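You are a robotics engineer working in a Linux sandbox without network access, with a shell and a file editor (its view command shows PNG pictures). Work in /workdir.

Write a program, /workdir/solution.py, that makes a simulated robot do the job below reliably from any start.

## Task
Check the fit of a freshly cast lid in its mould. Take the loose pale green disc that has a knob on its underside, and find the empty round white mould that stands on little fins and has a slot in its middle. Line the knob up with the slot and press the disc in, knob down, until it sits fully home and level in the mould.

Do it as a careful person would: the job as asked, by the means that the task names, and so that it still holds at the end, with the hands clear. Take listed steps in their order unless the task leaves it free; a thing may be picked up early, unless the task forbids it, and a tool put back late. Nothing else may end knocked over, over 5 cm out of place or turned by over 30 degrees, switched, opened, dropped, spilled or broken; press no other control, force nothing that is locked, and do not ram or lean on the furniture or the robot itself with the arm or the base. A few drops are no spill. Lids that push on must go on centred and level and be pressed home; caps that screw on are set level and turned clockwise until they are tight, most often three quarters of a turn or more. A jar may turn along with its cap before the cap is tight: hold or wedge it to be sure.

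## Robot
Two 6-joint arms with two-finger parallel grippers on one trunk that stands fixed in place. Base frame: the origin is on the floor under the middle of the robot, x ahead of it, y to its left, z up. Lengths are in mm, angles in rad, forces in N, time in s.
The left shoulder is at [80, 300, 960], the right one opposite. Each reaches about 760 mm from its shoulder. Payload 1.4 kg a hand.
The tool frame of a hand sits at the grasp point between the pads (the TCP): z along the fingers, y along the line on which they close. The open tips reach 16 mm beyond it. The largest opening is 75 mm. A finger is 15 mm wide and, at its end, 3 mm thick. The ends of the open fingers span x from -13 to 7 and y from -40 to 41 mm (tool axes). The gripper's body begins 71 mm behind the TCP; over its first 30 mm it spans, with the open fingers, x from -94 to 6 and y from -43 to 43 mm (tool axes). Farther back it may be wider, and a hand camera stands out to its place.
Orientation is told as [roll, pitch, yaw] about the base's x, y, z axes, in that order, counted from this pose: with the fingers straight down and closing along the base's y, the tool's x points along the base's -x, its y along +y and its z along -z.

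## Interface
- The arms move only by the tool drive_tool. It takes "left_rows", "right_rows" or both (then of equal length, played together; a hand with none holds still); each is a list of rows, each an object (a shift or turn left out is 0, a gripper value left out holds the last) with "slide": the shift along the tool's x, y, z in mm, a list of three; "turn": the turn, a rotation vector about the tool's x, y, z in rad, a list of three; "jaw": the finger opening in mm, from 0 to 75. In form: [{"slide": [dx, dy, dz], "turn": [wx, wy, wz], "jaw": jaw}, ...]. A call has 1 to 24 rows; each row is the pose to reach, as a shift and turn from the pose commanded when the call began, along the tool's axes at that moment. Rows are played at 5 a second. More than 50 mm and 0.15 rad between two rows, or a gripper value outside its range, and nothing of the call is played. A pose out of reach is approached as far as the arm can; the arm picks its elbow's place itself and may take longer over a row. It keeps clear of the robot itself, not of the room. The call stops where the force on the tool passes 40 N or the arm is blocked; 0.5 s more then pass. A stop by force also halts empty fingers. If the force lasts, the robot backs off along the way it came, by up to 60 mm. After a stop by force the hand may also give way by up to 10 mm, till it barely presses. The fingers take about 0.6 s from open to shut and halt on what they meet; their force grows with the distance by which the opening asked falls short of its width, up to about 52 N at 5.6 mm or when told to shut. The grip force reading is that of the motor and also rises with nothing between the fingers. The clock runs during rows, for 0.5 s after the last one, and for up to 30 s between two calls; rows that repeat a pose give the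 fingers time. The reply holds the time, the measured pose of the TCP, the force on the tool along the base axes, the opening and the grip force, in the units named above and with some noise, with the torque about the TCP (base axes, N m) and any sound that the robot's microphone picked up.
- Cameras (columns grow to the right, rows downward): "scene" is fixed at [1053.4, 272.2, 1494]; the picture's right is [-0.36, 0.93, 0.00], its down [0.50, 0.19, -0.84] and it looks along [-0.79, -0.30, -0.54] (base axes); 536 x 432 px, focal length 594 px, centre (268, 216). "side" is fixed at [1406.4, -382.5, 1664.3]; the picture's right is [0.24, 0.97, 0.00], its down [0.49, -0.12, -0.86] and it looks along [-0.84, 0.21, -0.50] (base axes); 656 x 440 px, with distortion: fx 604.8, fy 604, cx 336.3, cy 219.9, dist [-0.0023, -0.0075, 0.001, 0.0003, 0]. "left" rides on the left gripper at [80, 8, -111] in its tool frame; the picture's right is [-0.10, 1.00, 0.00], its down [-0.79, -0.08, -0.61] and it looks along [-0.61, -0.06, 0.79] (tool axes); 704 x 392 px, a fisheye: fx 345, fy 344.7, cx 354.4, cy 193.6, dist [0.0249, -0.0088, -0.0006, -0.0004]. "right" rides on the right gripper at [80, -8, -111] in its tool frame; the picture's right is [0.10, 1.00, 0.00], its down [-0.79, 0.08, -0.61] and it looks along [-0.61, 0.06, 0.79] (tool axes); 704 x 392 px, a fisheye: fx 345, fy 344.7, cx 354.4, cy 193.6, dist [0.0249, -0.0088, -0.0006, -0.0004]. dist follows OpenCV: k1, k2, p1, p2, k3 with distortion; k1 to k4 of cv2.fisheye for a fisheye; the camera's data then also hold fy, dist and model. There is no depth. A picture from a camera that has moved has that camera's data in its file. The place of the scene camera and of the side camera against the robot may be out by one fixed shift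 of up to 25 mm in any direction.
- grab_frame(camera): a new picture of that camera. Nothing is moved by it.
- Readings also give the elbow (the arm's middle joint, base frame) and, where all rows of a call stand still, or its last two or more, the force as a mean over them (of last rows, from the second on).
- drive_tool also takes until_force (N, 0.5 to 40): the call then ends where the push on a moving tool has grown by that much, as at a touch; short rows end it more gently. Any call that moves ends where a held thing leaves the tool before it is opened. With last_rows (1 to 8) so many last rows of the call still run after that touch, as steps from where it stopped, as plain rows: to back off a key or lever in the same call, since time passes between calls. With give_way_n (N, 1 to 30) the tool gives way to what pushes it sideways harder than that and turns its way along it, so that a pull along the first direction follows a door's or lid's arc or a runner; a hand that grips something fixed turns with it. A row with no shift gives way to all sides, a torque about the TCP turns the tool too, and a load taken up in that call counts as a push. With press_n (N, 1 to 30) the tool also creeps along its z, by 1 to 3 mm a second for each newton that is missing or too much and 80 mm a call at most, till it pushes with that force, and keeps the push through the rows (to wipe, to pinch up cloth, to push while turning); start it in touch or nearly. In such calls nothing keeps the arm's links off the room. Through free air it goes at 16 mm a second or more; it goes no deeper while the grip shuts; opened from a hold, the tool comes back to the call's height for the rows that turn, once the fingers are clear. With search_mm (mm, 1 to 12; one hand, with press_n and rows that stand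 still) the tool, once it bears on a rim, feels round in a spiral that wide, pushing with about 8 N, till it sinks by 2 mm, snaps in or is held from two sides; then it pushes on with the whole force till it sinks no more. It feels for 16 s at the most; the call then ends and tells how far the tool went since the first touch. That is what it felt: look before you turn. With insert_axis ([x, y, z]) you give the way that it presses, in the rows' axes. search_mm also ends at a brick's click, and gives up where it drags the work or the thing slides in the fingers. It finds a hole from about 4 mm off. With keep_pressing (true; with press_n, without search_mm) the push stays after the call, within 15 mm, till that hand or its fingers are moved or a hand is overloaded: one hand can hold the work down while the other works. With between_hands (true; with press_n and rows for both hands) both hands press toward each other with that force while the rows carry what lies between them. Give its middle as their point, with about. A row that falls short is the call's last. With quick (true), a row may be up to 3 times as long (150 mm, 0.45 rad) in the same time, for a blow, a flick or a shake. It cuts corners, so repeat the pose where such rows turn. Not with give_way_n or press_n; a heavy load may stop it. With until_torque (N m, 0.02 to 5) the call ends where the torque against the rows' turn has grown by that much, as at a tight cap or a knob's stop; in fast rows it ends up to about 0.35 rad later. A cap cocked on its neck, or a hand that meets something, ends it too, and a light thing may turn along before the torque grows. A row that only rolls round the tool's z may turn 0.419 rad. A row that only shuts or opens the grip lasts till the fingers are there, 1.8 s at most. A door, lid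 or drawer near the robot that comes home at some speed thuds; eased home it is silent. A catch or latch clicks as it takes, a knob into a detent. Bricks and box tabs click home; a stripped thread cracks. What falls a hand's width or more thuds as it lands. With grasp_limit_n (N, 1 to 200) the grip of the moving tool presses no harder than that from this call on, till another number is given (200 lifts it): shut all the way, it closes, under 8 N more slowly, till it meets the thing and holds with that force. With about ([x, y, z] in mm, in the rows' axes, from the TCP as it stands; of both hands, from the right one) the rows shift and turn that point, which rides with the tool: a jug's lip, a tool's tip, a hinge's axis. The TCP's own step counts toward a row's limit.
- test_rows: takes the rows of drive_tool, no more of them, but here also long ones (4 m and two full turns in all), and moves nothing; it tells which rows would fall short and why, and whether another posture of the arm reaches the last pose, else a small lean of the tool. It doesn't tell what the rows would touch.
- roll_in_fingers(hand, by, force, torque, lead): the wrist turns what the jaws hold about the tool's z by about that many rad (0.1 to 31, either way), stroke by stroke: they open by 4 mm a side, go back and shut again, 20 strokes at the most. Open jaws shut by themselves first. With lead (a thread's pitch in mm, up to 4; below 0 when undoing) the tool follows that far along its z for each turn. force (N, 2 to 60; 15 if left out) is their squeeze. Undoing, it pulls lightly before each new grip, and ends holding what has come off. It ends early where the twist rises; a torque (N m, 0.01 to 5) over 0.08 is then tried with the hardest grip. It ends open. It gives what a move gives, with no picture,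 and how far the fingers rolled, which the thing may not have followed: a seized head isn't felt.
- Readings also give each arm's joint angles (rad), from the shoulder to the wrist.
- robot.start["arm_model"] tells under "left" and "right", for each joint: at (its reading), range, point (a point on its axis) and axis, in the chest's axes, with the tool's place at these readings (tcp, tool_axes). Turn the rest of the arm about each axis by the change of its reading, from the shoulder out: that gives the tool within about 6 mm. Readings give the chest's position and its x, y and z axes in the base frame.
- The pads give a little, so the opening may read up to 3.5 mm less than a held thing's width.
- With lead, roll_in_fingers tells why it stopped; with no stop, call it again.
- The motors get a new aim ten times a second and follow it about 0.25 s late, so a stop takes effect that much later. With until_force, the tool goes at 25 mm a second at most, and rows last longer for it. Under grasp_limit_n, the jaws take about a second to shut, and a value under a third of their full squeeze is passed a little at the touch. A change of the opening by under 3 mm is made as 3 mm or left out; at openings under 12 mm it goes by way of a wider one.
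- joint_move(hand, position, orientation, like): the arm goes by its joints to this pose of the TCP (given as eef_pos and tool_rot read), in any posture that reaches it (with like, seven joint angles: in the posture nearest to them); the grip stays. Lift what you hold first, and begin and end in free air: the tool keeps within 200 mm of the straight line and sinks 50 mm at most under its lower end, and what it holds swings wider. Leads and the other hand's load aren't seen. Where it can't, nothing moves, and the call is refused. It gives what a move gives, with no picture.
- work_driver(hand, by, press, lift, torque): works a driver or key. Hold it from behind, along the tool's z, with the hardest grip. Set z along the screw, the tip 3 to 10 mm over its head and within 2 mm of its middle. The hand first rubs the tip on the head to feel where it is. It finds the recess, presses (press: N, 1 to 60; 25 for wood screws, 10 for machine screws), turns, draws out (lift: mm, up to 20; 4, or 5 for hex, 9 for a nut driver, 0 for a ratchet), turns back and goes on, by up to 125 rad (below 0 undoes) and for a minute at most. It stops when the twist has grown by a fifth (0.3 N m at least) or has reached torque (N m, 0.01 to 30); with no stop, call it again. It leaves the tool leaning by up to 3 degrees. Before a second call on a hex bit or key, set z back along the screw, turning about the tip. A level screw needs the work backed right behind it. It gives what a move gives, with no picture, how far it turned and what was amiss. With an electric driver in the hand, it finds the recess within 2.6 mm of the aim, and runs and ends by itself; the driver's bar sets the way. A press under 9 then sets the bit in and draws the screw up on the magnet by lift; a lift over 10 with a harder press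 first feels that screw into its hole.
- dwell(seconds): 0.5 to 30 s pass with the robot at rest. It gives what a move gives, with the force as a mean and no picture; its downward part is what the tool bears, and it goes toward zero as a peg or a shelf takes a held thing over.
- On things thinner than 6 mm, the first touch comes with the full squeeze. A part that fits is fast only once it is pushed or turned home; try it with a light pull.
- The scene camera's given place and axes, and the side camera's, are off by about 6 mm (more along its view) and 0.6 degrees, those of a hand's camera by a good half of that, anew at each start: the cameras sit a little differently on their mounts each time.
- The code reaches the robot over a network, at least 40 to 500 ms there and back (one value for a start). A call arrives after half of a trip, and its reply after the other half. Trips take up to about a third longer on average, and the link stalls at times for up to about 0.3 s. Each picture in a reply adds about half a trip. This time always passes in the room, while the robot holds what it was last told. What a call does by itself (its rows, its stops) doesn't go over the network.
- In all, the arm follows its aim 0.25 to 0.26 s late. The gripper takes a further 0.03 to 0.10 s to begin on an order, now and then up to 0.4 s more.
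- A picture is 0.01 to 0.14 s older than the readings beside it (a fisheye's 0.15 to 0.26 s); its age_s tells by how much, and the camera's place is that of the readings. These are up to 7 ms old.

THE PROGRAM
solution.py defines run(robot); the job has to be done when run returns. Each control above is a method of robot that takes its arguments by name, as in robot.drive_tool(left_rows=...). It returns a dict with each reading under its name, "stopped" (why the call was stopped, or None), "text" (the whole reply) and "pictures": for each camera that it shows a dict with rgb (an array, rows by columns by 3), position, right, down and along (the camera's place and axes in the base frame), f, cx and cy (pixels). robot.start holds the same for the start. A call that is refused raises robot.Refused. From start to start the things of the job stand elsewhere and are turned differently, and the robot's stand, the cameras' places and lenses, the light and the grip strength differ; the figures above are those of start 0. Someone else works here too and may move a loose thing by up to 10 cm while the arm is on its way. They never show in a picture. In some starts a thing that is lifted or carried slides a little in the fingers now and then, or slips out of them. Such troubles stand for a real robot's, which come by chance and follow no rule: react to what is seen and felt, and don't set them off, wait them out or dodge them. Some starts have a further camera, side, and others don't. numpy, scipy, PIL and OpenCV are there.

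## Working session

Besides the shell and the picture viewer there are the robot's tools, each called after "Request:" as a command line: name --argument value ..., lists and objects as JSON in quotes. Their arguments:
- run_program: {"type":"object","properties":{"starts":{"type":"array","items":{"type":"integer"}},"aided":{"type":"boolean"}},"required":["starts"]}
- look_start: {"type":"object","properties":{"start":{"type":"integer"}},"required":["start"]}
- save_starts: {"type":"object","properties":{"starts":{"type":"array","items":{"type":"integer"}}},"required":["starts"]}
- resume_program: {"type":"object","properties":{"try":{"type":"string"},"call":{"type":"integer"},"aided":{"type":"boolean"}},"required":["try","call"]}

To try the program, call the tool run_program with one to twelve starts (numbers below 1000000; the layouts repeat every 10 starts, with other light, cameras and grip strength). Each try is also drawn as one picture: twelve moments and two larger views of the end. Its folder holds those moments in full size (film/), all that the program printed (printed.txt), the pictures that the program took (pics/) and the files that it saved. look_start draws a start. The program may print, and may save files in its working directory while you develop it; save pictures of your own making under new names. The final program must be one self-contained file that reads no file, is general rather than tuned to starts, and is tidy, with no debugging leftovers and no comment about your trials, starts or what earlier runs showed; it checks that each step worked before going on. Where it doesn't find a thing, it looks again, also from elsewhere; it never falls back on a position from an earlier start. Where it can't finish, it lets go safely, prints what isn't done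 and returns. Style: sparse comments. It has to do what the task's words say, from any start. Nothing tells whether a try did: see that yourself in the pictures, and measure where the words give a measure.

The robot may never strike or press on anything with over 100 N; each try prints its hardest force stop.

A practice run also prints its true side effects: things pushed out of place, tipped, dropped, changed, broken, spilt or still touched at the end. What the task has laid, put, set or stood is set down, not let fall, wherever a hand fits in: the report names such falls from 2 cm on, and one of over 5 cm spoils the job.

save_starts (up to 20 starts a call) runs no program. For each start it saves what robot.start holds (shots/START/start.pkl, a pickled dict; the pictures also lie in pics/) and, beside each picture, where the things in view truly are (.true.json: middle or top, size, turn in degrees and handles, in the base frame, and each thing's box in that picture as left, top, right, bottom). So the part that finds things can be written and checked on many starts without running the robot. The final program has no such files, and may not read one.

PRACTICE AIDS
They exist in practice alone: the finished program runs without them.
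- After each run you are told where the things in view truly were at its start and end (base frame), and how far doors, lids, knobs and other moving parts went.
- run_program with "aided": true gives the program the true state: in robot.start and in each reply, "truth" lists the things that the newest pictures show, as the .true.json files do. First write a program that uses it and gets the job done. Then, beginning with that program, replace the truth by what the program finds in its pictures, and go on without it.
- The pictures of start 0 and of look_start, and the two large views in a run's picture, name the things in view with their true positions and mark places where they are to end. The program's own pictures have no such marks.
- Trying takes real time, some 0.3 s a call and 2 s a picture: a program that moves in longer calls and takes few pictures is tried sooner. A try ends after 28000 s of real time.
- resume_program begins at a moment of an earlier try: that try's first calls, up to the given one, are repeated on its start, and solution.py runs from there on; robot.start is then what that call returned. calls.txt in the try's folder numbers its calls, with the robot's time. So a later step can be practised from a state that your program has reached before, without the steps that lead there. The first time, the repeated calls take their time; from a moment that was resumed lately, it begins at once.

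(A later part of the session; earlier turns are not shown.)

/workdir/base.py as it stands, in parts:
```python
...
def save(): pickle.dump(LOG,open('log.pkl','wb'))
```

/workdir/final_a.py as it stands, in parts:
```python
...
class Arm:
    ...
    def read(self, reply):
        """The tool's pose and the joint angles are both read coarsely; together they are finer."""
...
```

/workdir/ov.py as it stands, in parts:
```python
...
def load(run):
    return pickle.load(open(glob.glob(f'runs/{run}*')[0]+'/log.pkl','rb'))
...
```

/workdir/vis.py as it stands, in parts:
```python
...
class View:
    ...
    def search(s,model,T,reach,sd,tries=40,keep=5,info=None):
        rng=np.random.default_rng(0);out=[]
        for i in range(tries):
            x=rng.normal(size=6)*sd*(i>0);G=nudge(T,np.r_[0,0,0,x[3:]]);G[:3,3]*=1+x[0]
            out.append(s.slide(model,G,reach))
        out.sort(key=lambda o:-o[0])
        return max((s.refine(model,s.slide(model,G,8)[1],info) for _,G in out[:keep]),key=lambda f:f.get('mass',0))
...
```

```bash
cd /workdir && awk '$1>=100 && $1<=168' runs/026_start7514/notes.txt | grep -E "^[0-9]+ (moved|held|mould_model)" | cut -c1-150 | head -100; python3 ev.py 027; python3 ev.py 021; python3 ev.py 020
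```

```text
100 moved left 32 [-1.  3. -1. -3. -8.  5.] jaw 67.20
101 held 1 0.34 1.00 [13.81 -8.09 -3.18  3.06  4.12  0.34]
101 held 2.20 0.55 1.00 [ 1.31 -0.7  -8.89 -0.63 -1.01 -0.52]
101 mould_model score 0.65 seen 0.33 px 12.23 odd 1.51 [ 0.61 -0.71 -1.97  0.34  0.3  -0.65]
102 moved left 8 [ 0. -8.  1. -5. -6.  4.] jaw 67.20
103 held 1 0.58 1.00 [-1.08  0.43  0.41 -0.03  0.35 -1.72]
103 held 2.20 0.59 1.00 [-0.87  0.22  0.3  -0.12  0.34 -2.19]
103 mould_model score 0.55 seen 0.72 px 10.25 odd 0.41 [-0.29  0.29  0.87  0.11 -0.19 -0.21]
104 moved left 3 [-1. -4. -4. -3. -3. -0.] jaw 67.20
105 held 1 0.56 1.00 [ 0.55 -0.04 -0.23  0.24 -0.12  1.64]
105 held 2.20 0.57 1.00 [ 1.   -0.2  -0.4   0.3  -0.23  2.39]
105 mould_model score 0.55 seen 0.57 px 5.98 odd 0.28 [-0.24 -0.54  0.13  0.12 -0.18 -0.11]
106 moved left 3 [-1. -2. -3. -2.  1.  1.] jaw 67.20
107 held 1 0.55 1.00 [-0.49  0.16  0.23 -0.17  0.09 -0.42]
107 held 2.20 0.55 1.00 [-0.48  0.15  0.23 -0.17  0.09 -0.61]
107 mould_model score 0.52 seen 0.67 px 5.27 odd 0.33 [ 0.24  0.78 -0.25  0.06 -0.03  0.03]
108 moved left 1 [-1.  0. -2. -4. -3.  1.] jaw 67.20
109 held 1 0.56 1.00 [ 0.11 -0.   -0.03  0.01 -0.05  0.09]
109 held 2.20 0.56 1.00 [ 0.44 -0.13 -0.15 -0.   -0.12  0.71]
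109 mould_model score 0.53 seen 0.66 px 3.36 odd 0.14 [ 0.16  0.2   0.11  0.02 -0.02 -0.12]
110 moved left 1 [-1. -0. -8.  2. -1. -1.] jaw 67.20
111 held 1 0.54 1.00 [ 0.38 -0.22 -0.27  0.08  0.14  0.09]
111 held 2.20 0.54 1.00 [ 0.38 -0.22 -0.27  0.08  0.14  0.09]
111 mould_model score 0.51 seen 0.64 px 3.90 odd 0.78 [-0.5   0.54 -0.53  0.05  0.19 -0.07]
112 moved left 4 [-1. 10.  3. -4.  2.  0.] jaw 67.20
113 held 1 0.60 0.97 [-1.33  0.42  0.62 -0.33  0.13 -2.44]
113 mould_model score 0.54 seen 0.54 px 3.81 odd 1.37 [ 0.45  0.12 -0.84  0.08  0.24 -0.13]
114 moved left 2 [ -0. -12.   0.  -2.   0.   1.] jaw 67.20
115 held 1 0.60 1.00 [-0.05  0.06  0.    0.06  0.04 -0.53]
115 mould_model score 0.58 seen 0.51 px 2.80 odd 2.61 [ 0.39  0.14  1.3  -0.06 -0.21 -0.17]
116 moved left 3 [ 1. -9. -4.  1. -4. -2.] jaw 67.20
117 held 1 0.48 0.98 [ 1.51 -0.55 -0.84  0.41  0.06  0.94]
117 held 2.20 0.48 0.98 [ 1.51 -0.55 -0.84  0.41  0.06  0.94]
117 mould_model score 0.56 seen 0.54 px 5.58 odd 0.93 [-0.14 -1.44  0.39 -0.11 -0.11 -0.14]
118 moved left 3 [-1. -5. -6. -5.  1.  0.] jaw 67.20
119 held 1 0.55 1.00 [-0.7   0.34  0.57 -0.33 -0.28  0.81]
119 held 2.20 0.55 1.00 [-0.7   0.34  0.57 -0.33 -0.28  0.81]
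119 mould_model score 0.56 seen 0.55 px 3.93 odd 0.41 [-0.2   0.55 -0.21 -0.01 -0.01  0.16]
120 moved left 2 [-1.  2. -7.  0.  1. -0.] jaw 67.20
121 held 1 0.58 1.00 [-0.5   0.25  0.17  0.11  0.1  -0.07]
121 held 2.20 0.58 1.00 [-0.5   0.25  0.17  0.11  0.1  -0.07]
121 mould_model score 0.52 seen 0.65 px 3.91 odd 0.14 [-0.06  0.35 -0.21  0.06  0.02 -0.02]
122 moved left 2 [ -1.   0. -12.  -5.   6.   3.] jaw 67.20
123 held 1 0.53 1.00 [ 1.3  -0.67 -0.72  0.08  0.09  0.31]
123 held 2.20 0.53 1.00 [ 1.3  -0.67 -0.72  0.08  0.09  0.31]
123 mould_model score 0.52 seen 0.61 px 4.23 odd 0.28 [ 0.18  0.48 -0.11  0.06 -0.16  0.1 ]
124 moved left 1 [ 0.  0.  0. -3. -2. -1.] jaw 67.20
125 held 1 0.59 1.00 [-1.46  0.74  0.77 -0.02 -0.09 -0.18]
125 held 2.20 0.59 1.00 [-1.46  0.74  0.77 -0.02 -0.09 -0.18]
125 mould_model score 0.52 seen 0.64 px 3.93 odd 0.12 [-0.02 -0.11  0.31 -0.02  0.09 -0.05]
126 moved left 1 [ 0. -0. -0. -1.  4.  1.] jaw 67.20
127 held 1 0.58 1.00 [-0.07 -0.15  0.02 -0.34  0.1  -0.79]
127 held 2.20 0.59 1.00 [ 0.07 -0.27 -0.05 -0.4   0.1  -1.24]
127 mould_model score 0.52 seen 0.67 px 3.95 odd 0.04 [-0.08 -0.1  -0.12 -0.   -0.03 -0.07]
128 moved left 1 [ 2. -0. -0. -1. -3. -0.] jaw 67.20
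129 held 1 0.56 1.00 [-0.54  0.56  0.19  0.41  0.1   0.08]
129 held 2.20 0.56 1.00 [-0.54  0.56  0.19  0.41  0.1   0.08]
129 mould_model score 0.51 seen 0.66 px 3.78 odd 1.37 [-0.13 -1.21  0.1   0.02 -0.05 -0.18]
130 moved left 1 [ -0.  -0. -10.   4.  -1.   2.] jaw 67.20
131 held 1 0.62 1.00 [ 0.36 -0.19 -0.1  -0.01 -0.16  0.66]
131 mould_model score 0.54 seen 0.59 px 4.08 odd 0.06 [ 0.01  0.15 -0.04  0.04 -0.03  0.12]
132 moved left 2 [-2. -0. -9. -5.  0.  0.] jaw 67.20
133 held 1 0.56 1.00 [ 0.02 -0.13  0.   -0.17  0.02 -0.8 ]
133 held 2.20 0.56 1.00 [ 0.02 -0.13  0.   -0.17  0.02 -0.8 ]
133 mould_model score 0.55 seen 0.54 px 3.99 odd 0.95 [ 0.23  0.91  0.51  0.13 -0.03 -0.04]
134 moved left 3 [-1. 12. -5.  3.  1. -1.] jaw 67.20
135 held 1 0.57 0.95 [ 0.22 -0.13 -0.1  -0.08  0.01 -0.24]
135 held 2.20 0.57 0.95 [ 0.22 -0.13 -0.1  -0.08  0.01 -0.24]
135 mould_model score 0.57 seen 0.50 px 3.50 odd 7.42 [ 0.09  0.15 -2.75  0.17  0.53 -0.06]
136 moved left 2 [  1.   1. -11.  -1.  -1.  -0.] jaw 67.20
137 held 1 0.54 1.00 [-0.47  0.24  0.2   0.1   0.03 -0.16]
137 held 2.20 0.54 1.00 [-0.47  0.24  0.2   0.1   0.03 -0.16]
137 mould_model score 0.54 seen 0.53 px 4.11 odd 2.74 [ 0.08 -0.46  2.06 -0.07 -0.32  0.04]
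138 moved left 3 [ -1.  -0. -13.   6.   1.   1.] jaw 67.20
139 held 1 0.62 1.00 [-0.11  0.06  0.04  0.02  0.05  0.02]
139 mould_model score 0.55 seen 0.60 px 5.51 odd 0.10 [ 0.06 -0.27  0.32 -0.13 -0.04 -0.  ]
140 moved left 1 [-0. -0. -9.  4.  1. -0.] jaw 67.20
141 held 1 0.56 0.99 [-0.1  -0.02  0.04 -0.09  0.02 -0.6 ]
141 held 2.20 0.57 0.98 [-0.01 -0.09 -0.   -0.12  0.02 -0.84]
141 mould_model score 0.51 seen 0.55 px 4.07 odd 0.12 [-0.2   0.22 -0.18  0.04  0.01 -0.02]
142 moved left 2 [-0.  1. -7. -3.  0.  0.] jaw 67.20
143 held 1 0.60 1.00 [ 0.32 -0.02 -0.13  0.2  -0.09  1.42]
143 mould_model score 0.52 seen 0.65 px 4.01 odd 0.50 [-0.45  0.34 -0.59 -0.01  0.11  0.02]
144 moved left 1 [ 0. -1. -5.  1.  0. -0.] jaw 67.20
145 held 1 0.62 1.00 [ 0.18 -0.03 -0.08  0.04 -0.03  0.74]
145 mould_model score 0.54 seen 0.61 px 3.96 odd 0.54 [ 0.28 -0.31  0.75  0.01 -0.24 -0.05]
146 moved left 1 [-0.  0. -9.  3.  1.  0.] jaw 67.20
147 held 1 0.56 0.99 [-0.52  0.1   0.19 -0.15  0.14 -1.58]
147 held 2.20 0.57 0.98 [-0.52  0.08  0.19 -0.18  0.14 -1.92]
147 mould_model score 0.54 seen 0.54 px 3.98 odd 0.14 [-0.08  0.04 -0.13  0.05 -0.13  0.15]
148 moved left 2 [ 0.  3. -7. -1.  0. -0.] jaw 67.20
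149 held 1 0.59 1.00 [ 0.32 -0.2  -0.14 -0.13  0.02 -0.47]
149 held 2.20 0.59 1.00 [ 0.32 -0.2  -0.14 -0.13  0.02 -0.63]
149 mould_model score 0.53 seen 0.64 px 4.07 odd 0.21 [ 0.38 -0.01  0.22 -0.03 -0.04  0.1 ]
150 moved left 1 [-1. -1. -9.  4. -2.  1.] jaw 67.20
151 held 1 0.60 1.00 [-0.31  0.29  0.19  0.23 -0.15  0.27]
151 mould_model score 0.50 seen 0.66 px 4.28 odd 0.80 [-0.56  0.11 -0.91  0.04  0.23 -0.23]
152 moved left 1 [-1.  1. -7.  1.  5.  0.] jaw 67.20
153 held 1 0.60 1.00 [ 0.48 -0.4  -0.24 -0.28  0.09 -0.24]
153 mould_model score 0.51 seen 0.62 px 4.07 odd 0.47 [ 0.36  0.48  0.59 -0.02 -0.13  0.02]
027_start300 149 rel 7 slid 17 side 16:MOVED57/t34 49:stoo(913,0) 72:SB[staged drop] 103:stoo(913,0) 137:rele(922,0) 143:rubb
027_start301 146 rel 5 slid 11 side 41:SB[staged drop] 62:SB[the disc has moved] 89:stoo(913,0) 133:rele(922,0) 140:rubb
027_start302 132 rel 8 slid 14 side 43:SB[staged drop] 85:stoo(913,0) 120:rele(922,0) 126:rubb
027_start303 379 rel 30 slid 36 side 39:draw 84:SB[staged drop] 177:SB[the knob didn't find the slot] 187:stoo(913,0) 210:SB[ded pose is now the measured one] 238:MOVED13/t5 240:righ 246:rubb 254:rubb 262:rubb 270:rubb 278:rubb 286:rubb 294:rubb 302:rubb 304:SB[the disc doesn't go fully home] 310:rubb 318:rubb 326:rubb 334:rubb 342:rubb 350:rubb 358:rubb 366:rubb 368:SB[the disc doesn't go fully home] 373:MOVED38/t0 375:retu
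027_start304 101 rel 8 slid 10 side 47:SB[staged drop] 88:rele(922,0) 95:rubb
027_start305 177 rel 9 slid 20 side 45:stoo(913,0) 58:MOVED95/t34 84:stoo(913,0) 103:SB[ded pose is now the measured one] 126:SB[ded pose is now the measured one] 166:rele(922,0) 172:rubb
027_start306 129 rel 6 slid 12 side 53:SB[staged drop] 83:stoo(913,0) 117:rele(922,0) 123:rubb
027_start307 136 rel 16 slid 22 side 43:SB[staged drop] 72:stoo(913,0) 124:rele(922,0) 130:rubb
027_start308 138 rel 7 slid 17 side 39:SB[staged drop] 68:stoo(913,0) 93:stoo(913,0) 126:rele(922,0) 132:rubb
027_start309 198 rel 9 slid 15 side 49:draw 92:SB[staged drop] 131:stoo(913,0) 177:rele(922,0) 183:rubb 191:MOVED95/t0 194:retu
021_start100 65 rel 7 slid 8 side 53:rele(922,0) 59:rubb
021_start101 113 rel 12 slid 17 side 15:MOVED66/t34 31:rake 56:stoo(913,0) 101:rele(922,0) 107:rubb
021_start102 108 rel 8 slid 13 side 31:MOVED12/t34 34:SB[the disc has moved] 60:stoo(913,0) 96:rele(922,0) 102:rubb
021_start103 153 rel 11 slid 16 side 20:MOVED61/t34 47:draw 84:stoo(913,0) 134:rele(922,0) 140:rubb 147:MOVED43/t0 149:retu
021_start104 113 rel 6 slid 11 side 16:MOVED70/t34 51:stoo(913,0) 101:rele(922,0) 107:rubb
021_start105 99 rel 8 slid 13 side 44:stoo(913,0) 88:rele(922,0) 94:rubb
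021_start106 74 rel 7 slid 8 side 61:rele(922,0) 68:rubb
021_start107 69 rel 8 slid 9 side 57:rele(922,0) 63:rubb
021_start108 94 rel 7 slid 12 side 14:MOVED98/t34 48:stoo(913,0) 82:rele(922,0) 88:rubb
021_start109 149 rel 7 slid 8 side 37:draw 85:SB[the disc has moved] 129:rele(922,0) 135:rubb 143:MOVED88/t0 145:retu
021_start115 120 rel 16 slid 21 side 46:stoo(913,0) 109:rele(922,0) 115:rubb
021_start74 236 rel 10 slid 23 side 60:stoo(913,0) 98:stoo(913,0) 120:SB[the disc has moved] 162:stoo(913,0) 224:rele(922,0) 230:rubb
020_start75 105 rel 12 slid 17 side 43:stoo(913,0) 94:rele(922,0) 100:rubb
020_start81 115 rel 7 slid 12 side 24:MOVED72/t34 27:SB[the disc has moved] 57:stoo(913,0) 103:rele(922,0) 109:rubb
020_start84 74 rel 6 slid 7 side 62:rele(922,0) 68:rubb
020_start85 98 rel 5 slid 10 side 46:stoo(913,0) 87:rele(922,0) 93:rubb
020_start86 124 rel 8 slid 13 side 14:MOVED68/t34 49:stoo(913,0) 64:SB[the disc has moved] 112:rele(922,0) 118:rubb
020_start87 75 rel 12 slid 13 side 63:rele(922,0) 69:rubb
020_start88 63 rel 7 slid 8 side 51:rele(922,0) 57:rubb
020_start95 106 rel 9 slid 14 side 14:MOVED74/t34 47:stoo(913,0) 94:rele(922,0) 100:rubb
```

```bash
cd /workdir && awk '$1>=84 && $1<=130' runs/027_start303/notes.txt | grep -vE "^[0-9]+ (moved|spots)" | cut -c1-190 | head -90; cat src/b_vision.py
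```

```text
84 X dropped 95.48 TRUTH [584.0, -17.0, 913.0] 73.0 0 | [632.0, 59.0, 930.0] 94.0
84 SETBACK staged drop TRUTH [584.0, -17.0, 913.0] 73.0 0 | [632.0, 59.0, 930.0] 94.0
92 mould_model score 0.73 seen 1.00 px 11.72 odd 0.74 [ 1.42 -1.79 -1.39 -0.13 -0.44 -0.29]
92 patch [446.62  33.63 925.99] score 0.07 tilt 0.50 z 923.14 False
92 patch [580.93 -27.68 925.99] score 0.72 tilt 0.69 z 928.03 True
92 plate_model score 0.71 seen 1.00 px 21.58 odd 4.67 [ 0.26  0.15  1.8   0.55 -0.35 -0.  ]
92 spin 0.00 0.00 False
94 mould_model score 0.54 seen 1.00 px 9.71 odd 3.17 [-0.44 -1.81  0.38 -0.53 -0.89  0.38]
94 plate_model score 0.79 seen 1.00 px 2.67 odd 2.12 [-0.54 -1.02  0.66  0.39 -0.18 -0.01]
94 spin 72.07 8.58 True
97 mould_model score 0.70 seen 1.00 px 11.55 odd 1.66 [ 3.19  0.45  0.27 -0.59 -0.24 -0.22]
97 plate_model score 0.78 seen 1.00 px 2.37 odd 1.29 [-0.94 -0.07  0.44  0.02 -0.3  -0.07]
97 spin 71.93 21.06 True
97 option left 45.71 here 9.13 direct 11.40 stand 21.47 [275.  58.]
97 option right 45.39 here 9.13 direct 8.08 stand 21.47 [300.  58.]
102 mould_model score 0.76 seen 1.00 px 10.73 odd 0.66 [ 1.37 -0.91 -1.6   0.41 -0.33 -0.19]
102 patch [437.54 -80.67 926.17] score 0.10 tilt 1.38 z 925.30 False
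102 patch [578.2  -24.83 926.17] score 0.69 tilt 0.33 z 928.61 True
102 plate_model score 0.69 seen 1.00 px 19.58 odd 2.28 [ 0.82 -0.49  1.73  0.07 -0.15 -0.02]
102 spin 0.00 0.00 False
104 mould_model score 0.71 seen 1.00 px 9.73 odd 1.06 [ 2.79 -0.97  1.54 -0.51 -0.24  0.29]
104 plate_model score 0.78 seen 1.00 px 2.65 odd 1.86 [-0.88 -0.5   0.81  0.   -0.05 -0.01]
104 spin 68.88 12.73 False
107 mould_model score 0.80 seen 0.92 px 15.05 odd 1.14 [-2.95  0.55 -1.24 -0.15 -0.18 -0.68]
107 plate_model score 0.75 seen 1.00 px 2.14 odd 0.51 [ 0.25  0.13  0.42 -0.12  0.08  0.03]
107 spin 72.04 22.33 True
107 option left 48.93 here 9.13 direct 11.62 stand 22.74 [270.  58.]
110 plate_model score 0.74 seen 1.00 px 13.68 odd 0.38 [ 1.    2.16  0.42  0.1  -0.19  0.23]
110 spin 72.76 38.96 True
110 approach 20 [  3.19  -3.88 -54.3    0.61   0.35   0.42] TRUTH [584.0, -17.0, 913.0] 73.0 0 | [632.0, 59.0, 930.0] 94.0
112 plate_model score 0.80 seen 1.00 px 8.62 odd 0.18 [ 0.16 -0.7   0.6  -0.02 -0.14 -0.04]
112 spin 76.90 57.30 False
112 approach 0 [  0.1    1.21 -20.15  -0.04   0.05   0.14] TRUTH [584.0, -17.0, 913.0] 73.0 0 | [632.0, 59.0, 930.0] 94.0
114 plate_model score 0.63 seen 1.00 px 8.34 odd 3.67 [-0.47 -0.1  -0.23  0.68  0.9  -0.13]
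114 spin 60.19 61.82 False
114 approach 0 [-4.05 -0.13 -0.67 -0.18 -0.67 -0.42] TRUTH [584.0, -17.0, 913.0] 73.0 0 | [632.0, 59.0, 930.0] 94.0
116 plate_model score 0.61 seen 1.00 px 5.12 odd 1.42 [0.26 1.07 0.04 0.05 0.42 0.08]
116 spin 60.16 71.37 True
116 approach 0 [ 0.19 -0.28 -1.07 -0.06  0.21 -0.16] TRUTH [584.0, -17.0, 913.0] 73.0 0 | [632.0, 59.0, 930.0] 94.0
119 held 1 0.66 1.00 [-0.16 -0.88  0.53 -0.78  0.06  0.24]
119 mould_model score 0.70 seen 0.80 px 4.15 odd 6.31 [-0.57 -0.54  0.16  0.93  0.26  0.98]
121 held 1 0.67 1.00 [ 0.01 -0.16 -0.12 -0.14 -0.3   0.87]
121 mould_model score 0.79 seen 0.89 px 11.67 odd 1.05 [ 0.16 -0.68  0.69 -0.43 -0.3   0.4 ]
121 REL tip [-7.53 45.62  9.73] [ 0.38 -0.34  0.52] TRUTH [588.0, 49.0, 957.0] 105.0 1 | [632.0, 59.0, 930.0] 94.0
123 held 1 0.65 1.00 [-0.    0.06  0.06 -0.04  0.28  0.13]
123 mould_model score 0.78 seen 0.90 px 11.41 odd 1.20 [-0.41 -0.93  0.74 -0.2  -0.19  0.44]
123 REL tip [2.01 2.17 6.98] [ 0.72  0.06 -0.12] TRUTH [630.0, 61.0, 955.0] 104.0 1 | [632.0, 59.0, 930.0] 94.0
125 held 1 0.67 1.00 [ 0.01  0.07 -0.03  0.52  0.28  0.54]
125 mould_model score 0.67 seen 0.84 px 5.57 odd 0.57 [-0.38  0.22  0.37 -0.13 -0.22  0.24]
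125 REL tip [ 1.32  0.61 -1.02] [1.1  0.11 0.51] TRUTH [632.0, 61.0, 947.0] 104.0 1 | [632.0, 59.0, 930.0] 94.0
127 held 1 0.66 1.00 [-0.01  0.    0.04 -0.03 -0.07  0.46]
127 mould_model score 0.64 seen 0.81 px 5.29 odd 1.43 [ 1.26 -0.33  0.16 -0.19 -0.24  0.36]
127 REL tip [-0.92  0.12 -3.24] [1.03 0.51 0.47] TRUTH [633.0, 59.0, 944.0] 104.0 1 | [632.0, 59.0, 930.0] 94.0
129 held 1 0.65 0.94 [-0.    0.04  0.06 -0.05 -0.04  0.08]
129 mould_model score 0.66 seen 0.76 px 4.31 odd 0.69 [-0.16 -0.17 -0.62 -0.08 -0.17  0.17]
129 REL tip [-0.75  0.13 -5.45] [1.22 0.33 0.53] TRUTH [633.0, 59.0, 942.0] 104.0 1 | [632.0, 59.0, 930.0] 94.0
# An outline model maps the eye's place to rows of point (3), tangent (3), weight and polarity.

def edge(P, T, weight=1.0, polarity=0):
    return np.column_stack([P, T, np.broadcast_to(weight, len(P)), np.full(len(P), polarity)])


def segment(a, b, n):
    a, b = np.array(a, float), np.array(b, float)
    return a + np.outer((np.arange(n) + 0.5) / n, b - a), np.tile((b - a) / n, (n, 1))


def crossing(P, eye, z):
    """Radius at which the line of sight to P crosses the level z; nan if it doesn't."""
    s = (z - P[:, 2]) / (eye[2] - P[:, 2] + 1e-9)
    return np.where((s > 0) & (s < 1), norm((P + s[:, None] * (eye - P))[:, :2], axis=1), np.nan)


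RING = np.array([heading(a) for a in (np.arange(120) + 0.5) * math.pi / 60])
ROUND = np.cross(Z, RING) * math.pi / 60
ARCH = np.array([[KNOB_LONG * math.cos(a), 0, -DISC_T - KNOB_DEEP * math.sin(a)] for a in np.linspace(0, math.pi, 41)])


def mould_model(eye):
    P = RING * RECESS_R
    far = ((P - eye) * RING).sum(1) > 0.15 * norm(eye)
    floor = P - Z * RECESS_D
    parts = [edge(P, ROUND * RECESS_R, far & (eye[2] > 8), 1),
             edge(floor, ROUND * RECESS_R, far & (crossing(floor, eye, 0) < RECESS_R - 0.3), -1)]
    corners = np.array([[1, 1, 1], [-1, 1, 1], [-1, -1, 1], [1, -1, 1], [1, 1, 1]]) * [SLOT_LONG, SLOT_WIDE, -RECESS_D]
    for i in range(4):
        P, T = segment(corners[i], corners[i + 1], 4 if i % 2 else 16)
        parts.append(edge(P, T, 1.5 * (crossing(P, eye, 0) < RECESS_R - 1), 1))
    r = MOULD_R - BEVEL
    for z, up in ((-BEVEL, 1), (BEVEL - PLATE_T, -1)):
        P = RING * r + Z * z
        a, b = ((eye - P) * RING).sum(1), (eye[2] - z) * up
        graze = np.arctan2(b, a) - np.sign(b) * np.arccos(np.clip(BEVEL / np.hypot(a, b), 0, 1))
        P = P + BEVEL * (RING * np.cos(graze)[:, None] + np.outer(np.sin(graze) * up, Z))
        parts.append(edge(P, ROUND * r, 0.7 * ((graze > 0) & (graze < math.pi / 2))))
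    parts.append(flanks(eye, MOULD_R, -BEVEL, BEVEL - PLATE_T))
    for k in range(4):
        Q = rot(Z * k * math.pi / 2)
        e = eye @ Q
        for y in (FIN_THICK, -FIN_THICK):
            for upright, (P, T) in enumerate([segment((25, y, -MOULD_H), (FIN_R, y, -MOULD_H), 10),
                                              segment((FIN_R, y, 1 - MOULD_H), (FIN_R, y, -PLATE_T - 1), 12)]):
                facing = e[1] * np.sign(y) > FIN_THICK + 2 or (upright and e[0] > FIN_R)
                behind = (e[0] < 0) & (abs(y + P[:, 0] / (P[:, 0] - e[0] + 1e-9) * (e[1] - y)) < FIN_R + 2)
                behind |= crossing(P, e, 1.5 - PLATE_T) < MOULD_R + 1
                parts.append(edge(P @ Q.T, T @ Q.T, 0.7 * (facing & ~behind)))
    return np.vstack(parts)


def flanks(eye, r, top, bottom):
    a, b = math.atan2(eye[1], eye[0]), math.acos(min(1, r / (norm(eye[:2]) + 1e-9)))
    sides = r * heading(a + b), r * heading(a - b)
    return np.vstack([edge(*segment(p + Z * top, p + Z * bottom, 4), 1.5) for p in sides])


def plate_model(eye):
    P = RING * DISC_R
    near = ((eye - P) * RING).sum(1) > 0
    return np.vstack([edge(P, ROUND * DISC_R, near | (eye[2] > 0)),
                      edge(P - Z * DISC_T, ROUND * DISC_R, near | (eye[2] < -DISC_T)),
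                      flanks(eye, DISC_R, -0.6, 0.6 - DISC_T)])


def knob_model(eye):
    T, parts = np.diff(ARCH, axis=0), []
    for side in (1, -1):
        P = ARCH[1:] - T / 2 + Y * side * KNOB_THICK
        face, band = eye[1] * side > KNOB_THICK, ((eye - P) * np.cross(T, Y)).sum(1) > 0
        under_plate = crossing(P, eye, -DISC_T) < DISC_R + 1
        parts.append(edge(P, T, (face | band) * np.where(face & band, 0.6, 1) * ~under_plate))
    return np.vstack(parts)


def disc_model(eye):
    return np.vstack([plate_model(eye), knob_model(eye)])


def held_model(eye):
    """Seen edge on, the disc tells its distance by its width alone."""
    return np.vstack([disc_model(eye)] + [flanks(eye, DISC_R, -0.6, 0.6 - DISC_T)] * 3)


def surround_model(eye):
    return edge(RING * MOULD_R - Z * BEVEL, ROUND * MOULD_R)


def finger_model(jaw):
    parts = []
    for side in (1, -1):
        V = (FINGER + Y * jaw / 2) * [1, side, 1]
        parts += [edge(*segment(*V[i:i + 2][::side], n), 1, -1) for i, n in enumerate((20, 6, 4, 14, 14))]
    return lambda eye: np.vstack(parts)


def in_mould(P):
    r, z = np.hypot(P[..., 0], P[..., 1]), P[..., 2]
    return (r < MOULD_R + 0.5) & (z > -PLATE_T) & (z < 0.3) & ~((r < RECESS_R - 0.3) & (z > 0.3 - RECESS_D))


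def in_disc(P):
    x, y, z = np.moveaxis(P, -1, 0)
    knob = (abs(y) < KNOB_THICK + 1.5) & (np.hypot(x / (KNOB_LONG + 1), (z + DISC_T) / (KNOB_DEEP + 1)) < 1)
    return (z < 1) & (knob | (np.hypot(x, y) < DISC_R + 1) & (z > -DISC_T - 1))


class Fit:
    """A model's pose in a camera's frame; score is the share of its visible outline that lies on edges."""

    def __init__(self, T, score=0.0, mass=0.0, seen=0.0, info=np.zeros((6, 6))):
        self.T, self.score, self.mass, self.seen, self.info = T, score, mass, seen, info


def stiffness(shift, angle):
    return np.diag(1 / np.concatenate([np.broadcast_to(shift, 3), np.broadcast_to(angle, 3)]) ** 2.0)


class View:
    PAD = 200

    def __init__(self, picture):
        self.rgb = np.asarray(picture["rgb"]).astype(np.float32)
        U, _, V = np.linalg.svd(np.column_stack([picture["right"], picture["down"], picture["along"]]))
        self.given = pose(picture["position"], U @ V)
        self.f = np.array([picture["f"], picture.get("fy", picture["f"])])
        self.centre = np.array([picture["cx"], picture["cy"]])
        self.fisheye = picture.get("model") == "fisheye"
        dist = list(picture.get("dist", [0, 0]))
        self.lens = (dist if self.fisheye else dist[:2])[::-1] + [1]
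        mix = np.array([[0.3, 0.5, 0.2], [-0.5, 1, -0.5], [0.4, 0, -0.4]], np.float32)
        self.tones = cv2.GaussianBlur(self.rgb @ mix.T, (0, 0), 0.7)
        self.tones[..., 1:] = 1.5 * cv2.GaussianBlur(self.tones[..., 1:], (0, 0), 1.0)
        self.gx, self.gy = cv2.Scharr(self.tones, -1, 1, 0) / 32, cv2.Scharr(self.tones, -1, 0, 1) / 32
        self.noise = float(np.median(abs(self.gx[..., 0])))
        red, green, blue = np.log(cv2.GaussianBlur(self.rgb, (0, 0), 1.2) + 4).transpose(2, 0, 1)
        green, bench = green - (red + blue) / 2, self.tones[..., 0] >= np.percentile(self.tones[..., 0], 75)
        self.green, self.light = green - np.median(green[bench]), self.tones[..., 0] / np.median(self.tones[bench, 0])
        self.blown = cv2.erode(np.uint8(cv2.blur(self.rgb, (3, 3)).min(2) > 246), np.ones((3, 3)))
        self.free = np.zeros(self.rgb.shape[:2], np.uint8)
        self.free[3:-3, 3:-3] = 2
        self.mount, self.jaw, self.solids, self.maps = np.eye(4), 0.0, {}, None

    def project(self, P):
        r = np.maximum(np.hypot(P[..., 0], P[..., 1]), 1e-9)
        t = np.arctan2(r, P[..., 2]) if self.fisheye else r / np.maximum(P[..., 2], 1)
        return P[..., :2] * (t * np.polyval(self.lens, np.minimum(t, 2) ** 2) / r)[..., None] * self.f + self.centre

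    def ray(self, uv):
        x = (uv - self.centre) / self.f
        t = d = max(norm(x), 1e-9)
        for _ in range(4):
            t = d / np.polyval(self.lens, min(t, 2) ** 2)
        t = t if self.fisheye else math.atan(t)
        return np.append(x * math.sin(t) / d, math.cos(t))

    def mask_hand(self, mount, jaw):
        """In free, 0 is out of sight, 1 a finger and 2 open view."""
        self.mount, self.jaw = mount, jaw
        finger = np.vstack([[-45, 1, -58], FINGER, [7, 26, -58]]) + Y * jaw / 2
        body = np.array([[11, -72, -54], [11, 72, -54], [11, 72, -110], [11, -72, -110]])
        for V, value in ((finger, 1), (finger * [1, -1, 1], 1), (body, 0)):
            P = np.vstack([segment(a, b, 12)[0] for a, b in zip(V, np.roll(V, 1, 0))])
            shape = cv2.fillPoly(np.zeros_like(self.free), [np.int32(self.project(apply(inv(mount), P)))], 1)
            covered = cv2.dilate(shape, np.ones((9, 9))) > 0
            self.free[covered] = np.minimum(self.free[covered], value)

    def without_mould(self, T):
        """This view with the edges of the mould at T wiped out: its recess has the very outline of the disc."""
        other, wiped = copy.copy(self), np.ones(self.free.shape, np.float32)
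        for r, z in ((RECESS_R, 0), (RECESS_R, -RECESS_D), (MOULD_R - 0.5, -0.5), (MOULD_R - 0.5, 0.5 - PLATE_T)):
            cv2.polylines(wiped, [np.int32(16 * self.project(apply(T, RING * r + Z * z)))], True, 0, 3, shift=4)
        other.gx, other.gy = self.gx * wiped[..., None], self.gy * wiped[..., None]
        other.free, other.maps, other.solids = self.free * np.uint8(wiped), None, {in_mould: T}
        return other

    def at(self, image, uv):
        i = np.round(uv).astype(int)
        return image[np.clip(i[..., 1], 0, image.shape[0] - 1), np.clip(i[..., 0], 0, image.shape[1] - 1)]

    def sample(self, image, P):
        """The image's values at those of the points that are in open view."""
        uv = self.project(P)
        return self.at(image, uv)[self.visible(P, uv) & (P[:, 2] > 0)]

    def patches(self, mask, camera, level, smallest, largest):
        """Places, on the given level, of the patches in mask whose length lies within the bounds."""
        _, _, boxes, middles = cv2.connectedComponentsWithStats(np.uint8(mask & (self.free == 2)))
        for box, uv in zip(boxes[1:], middles[1:]):
            ray = camera[:3, :3] @ self.ray(uv)
            far = (level - camera[2, 3]) / min(ray[2], -1e-3)
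            if box[4] > 4 and far > 60 and smallest < max(box[2:4]) * far / self.f[0] < largest:
                yield camera[:3, 3] + far * ray

    def outline(self, model, T):
        E = model(inv(T)[:3, 3])
        E = E[E[:, 6] > 0]
        P = apply(T, E[:, :3])
        uv = self.project(P)
        d = (self.project(P + 0.01 * E[:, 3:6] @ T[:3, :3].T) - uv) * 100
        return E[:, :3], uv, unit(d)[:, ::-1] * [-1, 1], E[:, 6] * np.minimum(1, norm(d, axis=1) / 2), E[:, 7]

    def visible(self, P, uv):
        between_fingers = abs(apply(self.mount, P)[:, 1]) < self.jaw / 2 + 2.5
        ok = self.at(self.free, uv) + between_fingers >= 2
        for inside, T in self.solids.items():
            ok &= ~inside(apply(inv(T), P[:, None] - unit(P)[:, None] * np.arange(0, 105, 3)[:, None])).any(1)
        return ok

    def peaks(self, uv, normal, polarity, reach):
        """Offsets and strengths of the edges along each normal."""
        d = np.arange(-reach, reach + 0.01, 0.5)
        lines = uv[:, None] + normal[:, None] * d[:, None]
        grids = [np.float32(lines + normal[:, None, ::-1] * [k, -k]) for k in (-1.7, 0, 1.7)]
        gx, gy = (sum(cv2.remap(g, grid, None, cv2.INTER_CUBIC) for grid in grids) / 3 for g in (self.gx, self.gy))
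        nx, ny = normal.T[:, :, None, None]
        across, along = gx * nx + gy * ny, norm(gy * nx - gx * ny, axis=2)[:, 1:-1]
        g = np.where(polarity[:, None] != 0, np.maximum(0, across[..., 0] * polarity[:, None]), norm(across, axis=2))
        left, mid, right = g[:, :-2], g[:, 1:-1], g[:, 2:]
        peak = (mid > left) & (mid >= right)
        offset = d[1:-1] + peak * 0.25 * (left - right) / np.minimum(left - 2 * mid + right, -1e-6)
        q = np.maximum(mid - 1.5 * along, 0) ** 2
        return offset, peak * q / (q + (1 + 2.1 * self.noise) ** 2)

    def refine(self, model, T, prior=stiffness(30, 0.2), widths=(3, 2, 1.3, 0.9, 0.6), guess=None):
        guess = T if guess is None else guess
        for width in widths:
            P, uv, normal, weight, polarity = self.outline(model, T)
            ok = self.visible(apply(T, P), uv)
            if ok.sum() < 15:
                return Fit(T)
            seen = weight[ok].sum() / weight.sum()
            P, uv, normal, weight, polarity = P[ok], uv[ok], normal[ok], weight[ok], polarity[ok]
            nudged = [self.project(apply(T @ twist(e * 1e-4), P)) for e in np.eye(6)]
            J = np.column_stack([((there - uv) * normal).sum(1) * 1e4 for there in nudged])
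            offset, strength = self.peaks(uv, normal, polarity, math.ceil(2.5 * width) + 1)
            x, back = np.zeros(6), prior @ diff(T, guess)
            for _ in range(6):
                match = strength * np.exp(-0.5 * ((offset - (J @ x)[:, None]) / width) ** 2)
                total = match.sum(1)
                W = weight * total / (total + 0.25) / max(width, 1) ** 2
                info = J.T @ (J * W[:, None])
                x = np.linalg.solve(info + prior, J.T @ (W * (match * offset).sum(1) / (total + 1e-9)) + back)
            T = T @ twist(x)
        # Where the picture is blown out, no edge is to be expected.
        mass, due = float(weight @ match.max(1)), float(weight @ (1 - 0.75 * self.at(self.blown, uv)))
        return Fit(T, mass / due, mass, seen, info)

    def evidence(self, model, T, width=0.7):
        """Outline found on edges, less a charge for outline that is missing."""
        P, uv, normal, weight, polarity = self.outline(model, T)
        if not len(P):
            return 0.0
        offset, strength = self.peaks(uv, normal, polarity, 3)
        match = (strength * np.exp(-0.5 * (offset / width) ** 2)).max(1)
        return float((weight * self.visible(apply(T, P), uv)) @ (match - 0.25))

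    def edge_maps(self):
        if self.maps is None:
            self.maps = []
            for c, s, _ in (heading(k * math.pi / 12) for k in range(12)):
                across, along, row = self.gx * c + self.gy * s, norm(self.gy * c - self.gx * s, axis=2), []
                for g in (norm(across, axis=2), across[..., 0], -across[..., 0]):
                    q = np.maximum(g - 2 * along, 0) ** 2
                    q = (q / (q + (1 + 3 * self.noise) ** 2) * (self.free == 2)).astype(np.float32)
                    q = cv2.GaussianBlur(cv2.dilate(q, np.ones((3, 3))), (0, 0), 1.0)
                    row.append(np.pad((q - 0.6 * cv2.blur(q, (21, 21)))[::2, ::2], self.PAD))
                self.maps.append(row)
        return self.maps

    def slide(self, model, T, reach):
        """Shift the outline over the picture, by up to reach pixels, to where it fits best."""
        _, uv, normal, weight, polarity = self.outline(model, T)
        maps, r = self.edge_maps(), int(min(reach / 2, self.PAD / 2))
        way = np.round(np.arctan2(normal[:, 1], normal[:, 0]) * 12 / math.pi).astype(int) % 24
        kind = (polarity * np.where(way >= 12, -1, 1)).astype(int)
        votes = np.zeros((2 * r + 1, 2 * r + 1), np.float32)
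        cells = np.round(uv / 2).astype(int) + self.PAD
        for (u, v), k, j, w in zip(cells.tolist(), way % 12, kind, np.float32(weight)):
            m = maps[k][j]
            if r <= u < m.shape[1] - r and r <= v < m.shape[0] - r:
                votes += w * m[v - r:v + r + 1, u - r:u + r + 1]
        v, u = np.unravel_index(votes.argmax(), votes.shape)
        middle = self.project(T[:3, 3])
        swing = np.cross(self.ray(middle), self.ray(middle + [2 * (u - r), 2 * (v - r)]))
        return votes.max() / weight.sum(), turn(swing) @ T
```

```bash
cd /workdir && cat > sp.py <<'E'
import glob,re,numpy as np
rows=[]
for f in sorted(glob.glob('runs/0*/notes.txt')):
    if int(f[5:8])<12: continue
    L=open(f).read().split('\n')
    seq=[];opt=None;cur=None
    for l in L:
        w=l.split()
        if len(w)<2: continue
        if w[1]=='spin': cur=(float(w[2]),float(w[3]),w[4])
        if w[1]=='option' and cur:
            m=re.search(r'\[\s*(\S+)\s+(\S+)\s*\]$',l); opt=(cur,m.groups() if m else None); seq=[]
        if w[1]=='approach' and 'TRUTH' in l and opt:
            m=re.search(r'TRUTH \[.*?\] (\S+) (\S+)',l); t=float(m.group(1)); tilt=float(m.group(2))
            seq.append(cur); tr=(t,tilt)
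        if w[1]=='held' and seq and opt:
            e=lambda s:(s[0]-tr[0]+90)%180-90
            rows.append((f[5:-10],tr[1],opt[1],e(opt[0]),opt[0][1],[round(e(s),1) for s in seq],seq[-1][1]))
            seq=[]
up=[r for r in rows if r[1]<5]
print(len(rows),len(up))
a=np.array([[r[3],r[5][0],r[5][1] if len(r[5])>1 else r[5][0],r[5][-1]] for r in up])
print('median',np.median(abs(a),0),'p90',np.percentile(abs(a),90,0),'>5',(abs(a)>5).sum(0),'>8',(abs(a)>8).sum(0))
for r in up:
    if max(abs(r[3]),abs(r[5][-1]))>4: print(r)
E
python3 sp.py
```

```text
168 121
median [1.42 1.2  1.1  1.5 ] p90 [3.38 2.5  2.8  3.1 ] >5 [3 1 0 4] >8 [0 0 0 1]
('013_start19', 0.0, ('160.', '42.'), -4.569999999999993, 11.39, [-2.2, -1.9, -2.0, -2.0], 43.91)
('013_start9', 0.0, ('160.', '42.'), -4.099999999999994, 7.88, [-2.1, -2.0, -2.0, -2.1], 38.12)
('017_start30', 0.0, ('180.', '42.'), -4.210000000000008, 6.39, [-4.2, -3.5, -3.3], 16.53)
('018_start65', 0.0, ('0.', '42.'), 0.03999999999999204, 14.69, [-0.4, -4.9, -5.3], 37.21)
('018_start65', 0.0, ('0.', '42.'), -1.8100000000000023, 14.8, [-2.6, -3.1, -3.4, -4.2], 46.39)
('018_start69', 0.0, ('160.', '42.'), -4.319999999999993, 9.26, [-2.3, -1.9, -2.0, -2.2], 33.04)
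('020_start95', 0.0, ('275.', '46.'), -1.1800000000000068, 23.14, [-2.5, -2.0, -4.7], 58.57)
('021_start100', 0.0, ('0.', '42.'), 0.5300000000000011, 25.68, [0.7, 4.6, 5.8], 27.14)
('021_start109', 0.0, ('165.', '54.'), -5.1200000000000045, 4.33, [-2.1, -1.9, -2.1], 24.06)
('021_start74', 0.0, ('170.', '42.'), 5.52000000000001, 8.42, [-2.9, 3.0, 1.0, 0.7, 0.9], 30.0)
('022_start79', 0.0, ('165.', '54.'), -4.599999999999994, 9.18, [-2.5, -1.7, -1.8, -1.8], 37.55)
('022_start79', 0.0, ('180.', '54.'), -0.3499999999999943, 15.33, [-1.1, -3.3, -4.3], 35.84)
('027_start303', 0.0, ('270.', '58.'), -0.9599999999999937, 22.33, [-0.2, 3.9, -12.8, -12.8], 71.37)
('027_start308', 0.0, ('240.', '42.'), -1.509999999999991, 8.27, [-1.5, -1.4, 7.8], 18.87)
('027_start309', 0.0, ('165.', '54.'), -4.259999999999991, 13.36, [-1.9, -1.8, -2.1, -2.2], 43.17)
('027_start309', 0.0, ('165.', '54.'), -5.6299999999999955, 15.1, [-3.0, -2.8, -2.8], 39.19)
```

```bash
cd /workdir && cat ov.py; sed -n 236,252p runs/027_start303/calls.txt | cut -c1-200; python3 - <<'E'
import pickle,numpy as np
from PIL import Image
L,N=pickle.load(open('runs/027_start303/log.pkl','rb'))
ims=[]
for i in range(238,252):
    n,k,r=L[i]
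    print(i,n,list((r.get('pictures') or {}).keys()), r.get('left_eef_pos'), r.get('left_wrist_force'))
    if n=='grab_frame' or i in (246,247):
        p=(r.get('pictures') or {}).get('left')
        if p is not None: ims.append(np.asarray(p['rgb']))
print(len(ims))
ims=[Image.fromarray(a[60:330,170:540]).resize((740,540),Image.LANCZOS) for a in ims[:4]]
W=Image.new('RGB',(1480,1080))
for j,a in enumerate(ims): W.paste(a,((j%2)*740,(j//2)*540))
W.save('v/a.png')
E
```

```text
import sys,pickle,glob,re
exec(''.join(open('src/'+f).read() for f in ('a_geom.py','b_vision.py','c_world.py','d_sight.py')))
def load(run):
    return pickle.load(open(glob.glob(f'runs/{run}*')[0]+'/log.pkl','rb'))
def tile(L,N,i,z=2.4,size=(640,420),draw=True):
    pic=list(L[i-1][2]['pictures'].values())[0];v=View(pic)
    F=[n for n in N if n[0]==i and 'T' in n[2]]
    c=v.project(apply(F[-1][2]['T'],np.array([0,0,-5.]))) if F else np.array([352,150.])
    sg=-1 if v.fisheye else 1
    M=np.array([[sg*z,0,size[0]/2-sg*z*c[0]],[0,sg*z,size[1]/2-sg*z*c[1]]])
    im=cv2.warpAffine(np.asarray(pic['rgb']),M,size,flags=cv2.INTER_CUBIC)
    for n,col in zip(F if draw else [],[(255,0,0),(0,0,255),(255,160,0),(0,200,200)]):
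        uv=v.outline(globals()[n[2]['model']],n[2]['T'])[1]
        for p in uv@M[:,:2].T+M[:,2]: cv2.circle(im,(int(p[0]*16),int(p[1]*16)),14,col,-1,cv2.LINE_AA,4)
    cv2.putText(im,str(i),(4,18),0,.6,(255,0,255),2);return im
def sheet(ims,cols=3,out='v/a.png'):
    ims=ims+[ims[0]*0]*(-len(ims)%cols)
    cv2.imwrite(out,np.vstack([np.hstack(ims[i:i+cols]) for i in range(0,len(ims),cols)])[...,::-1])
if __name__=='__main__':
    L,N=load(sys.argv[1]);z=float(sys.argv[2])
    sheet([tile(L,N,int(a.strip('r')),z,draw='r' not in a) for a in sys.argv[3:]],3 if len(sys.argv)>7 else 2)
236 561.7 s drive_tool
237 562.0 s grab_frame
238 567.3 s drive_tool
239 570.6 s drive_tool
240 573.8 s drive_tool
241 574.1 s grab_frame
242 577.9 s drive_tool
243 578.2 s grab_frame
244 581.7 s drive_tool
245 584.1 s drive_tool
246 586.0 s drive_tool
247 588.1 s drive_tool
248 591.6 s drive_tool
249 591.9 s grab_frame
250 595.4 s drive_tool
251 595.8 s grab_frame
252 599.2 s drive_tool
238 drive_tool [] [608.1, 58.1, 957.5] [7.6, -2.2, 2.2]
239 drive_tool [] [607.4, 58.5, 988.2] [3.7, -1.5, 1.3]
240 drive_tool [] [586.9, 72.9, 988.5] [-10.6, 4.3, -5.1]
241 grab_frame ['left'] None None
242 drive_tool [] [627.3, 75.0, 968.5] [-3.9, 1.3, -1.2]
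243 grab_frame ['left'] None None
244 drive_tool [] [628.5, 74.0, 952.3] [4.4, -2.2, 2.1]
245 drive_tool [] [621.2, 56.6, 945.8] [-4.1, 3.2, 1.9]
246 drive_tool [] [624.4, 56.9, 946.8] [6.7, -2.7, 1.9]
247 drive_tool [] [624.7, 57.4, 970.6] [-3.0, 1.7, -0.8]
248 drive_tool [] [588.7, 72.6, 989.7] [-8.7, 4.0, -4.4]
249 grab_frame ['left'] None None
250 drive_tool [] [630.2, 74.8, 967.2] [-0.5, -0.3, -1.4]
251 grab_frame ['left'] None None
4
```

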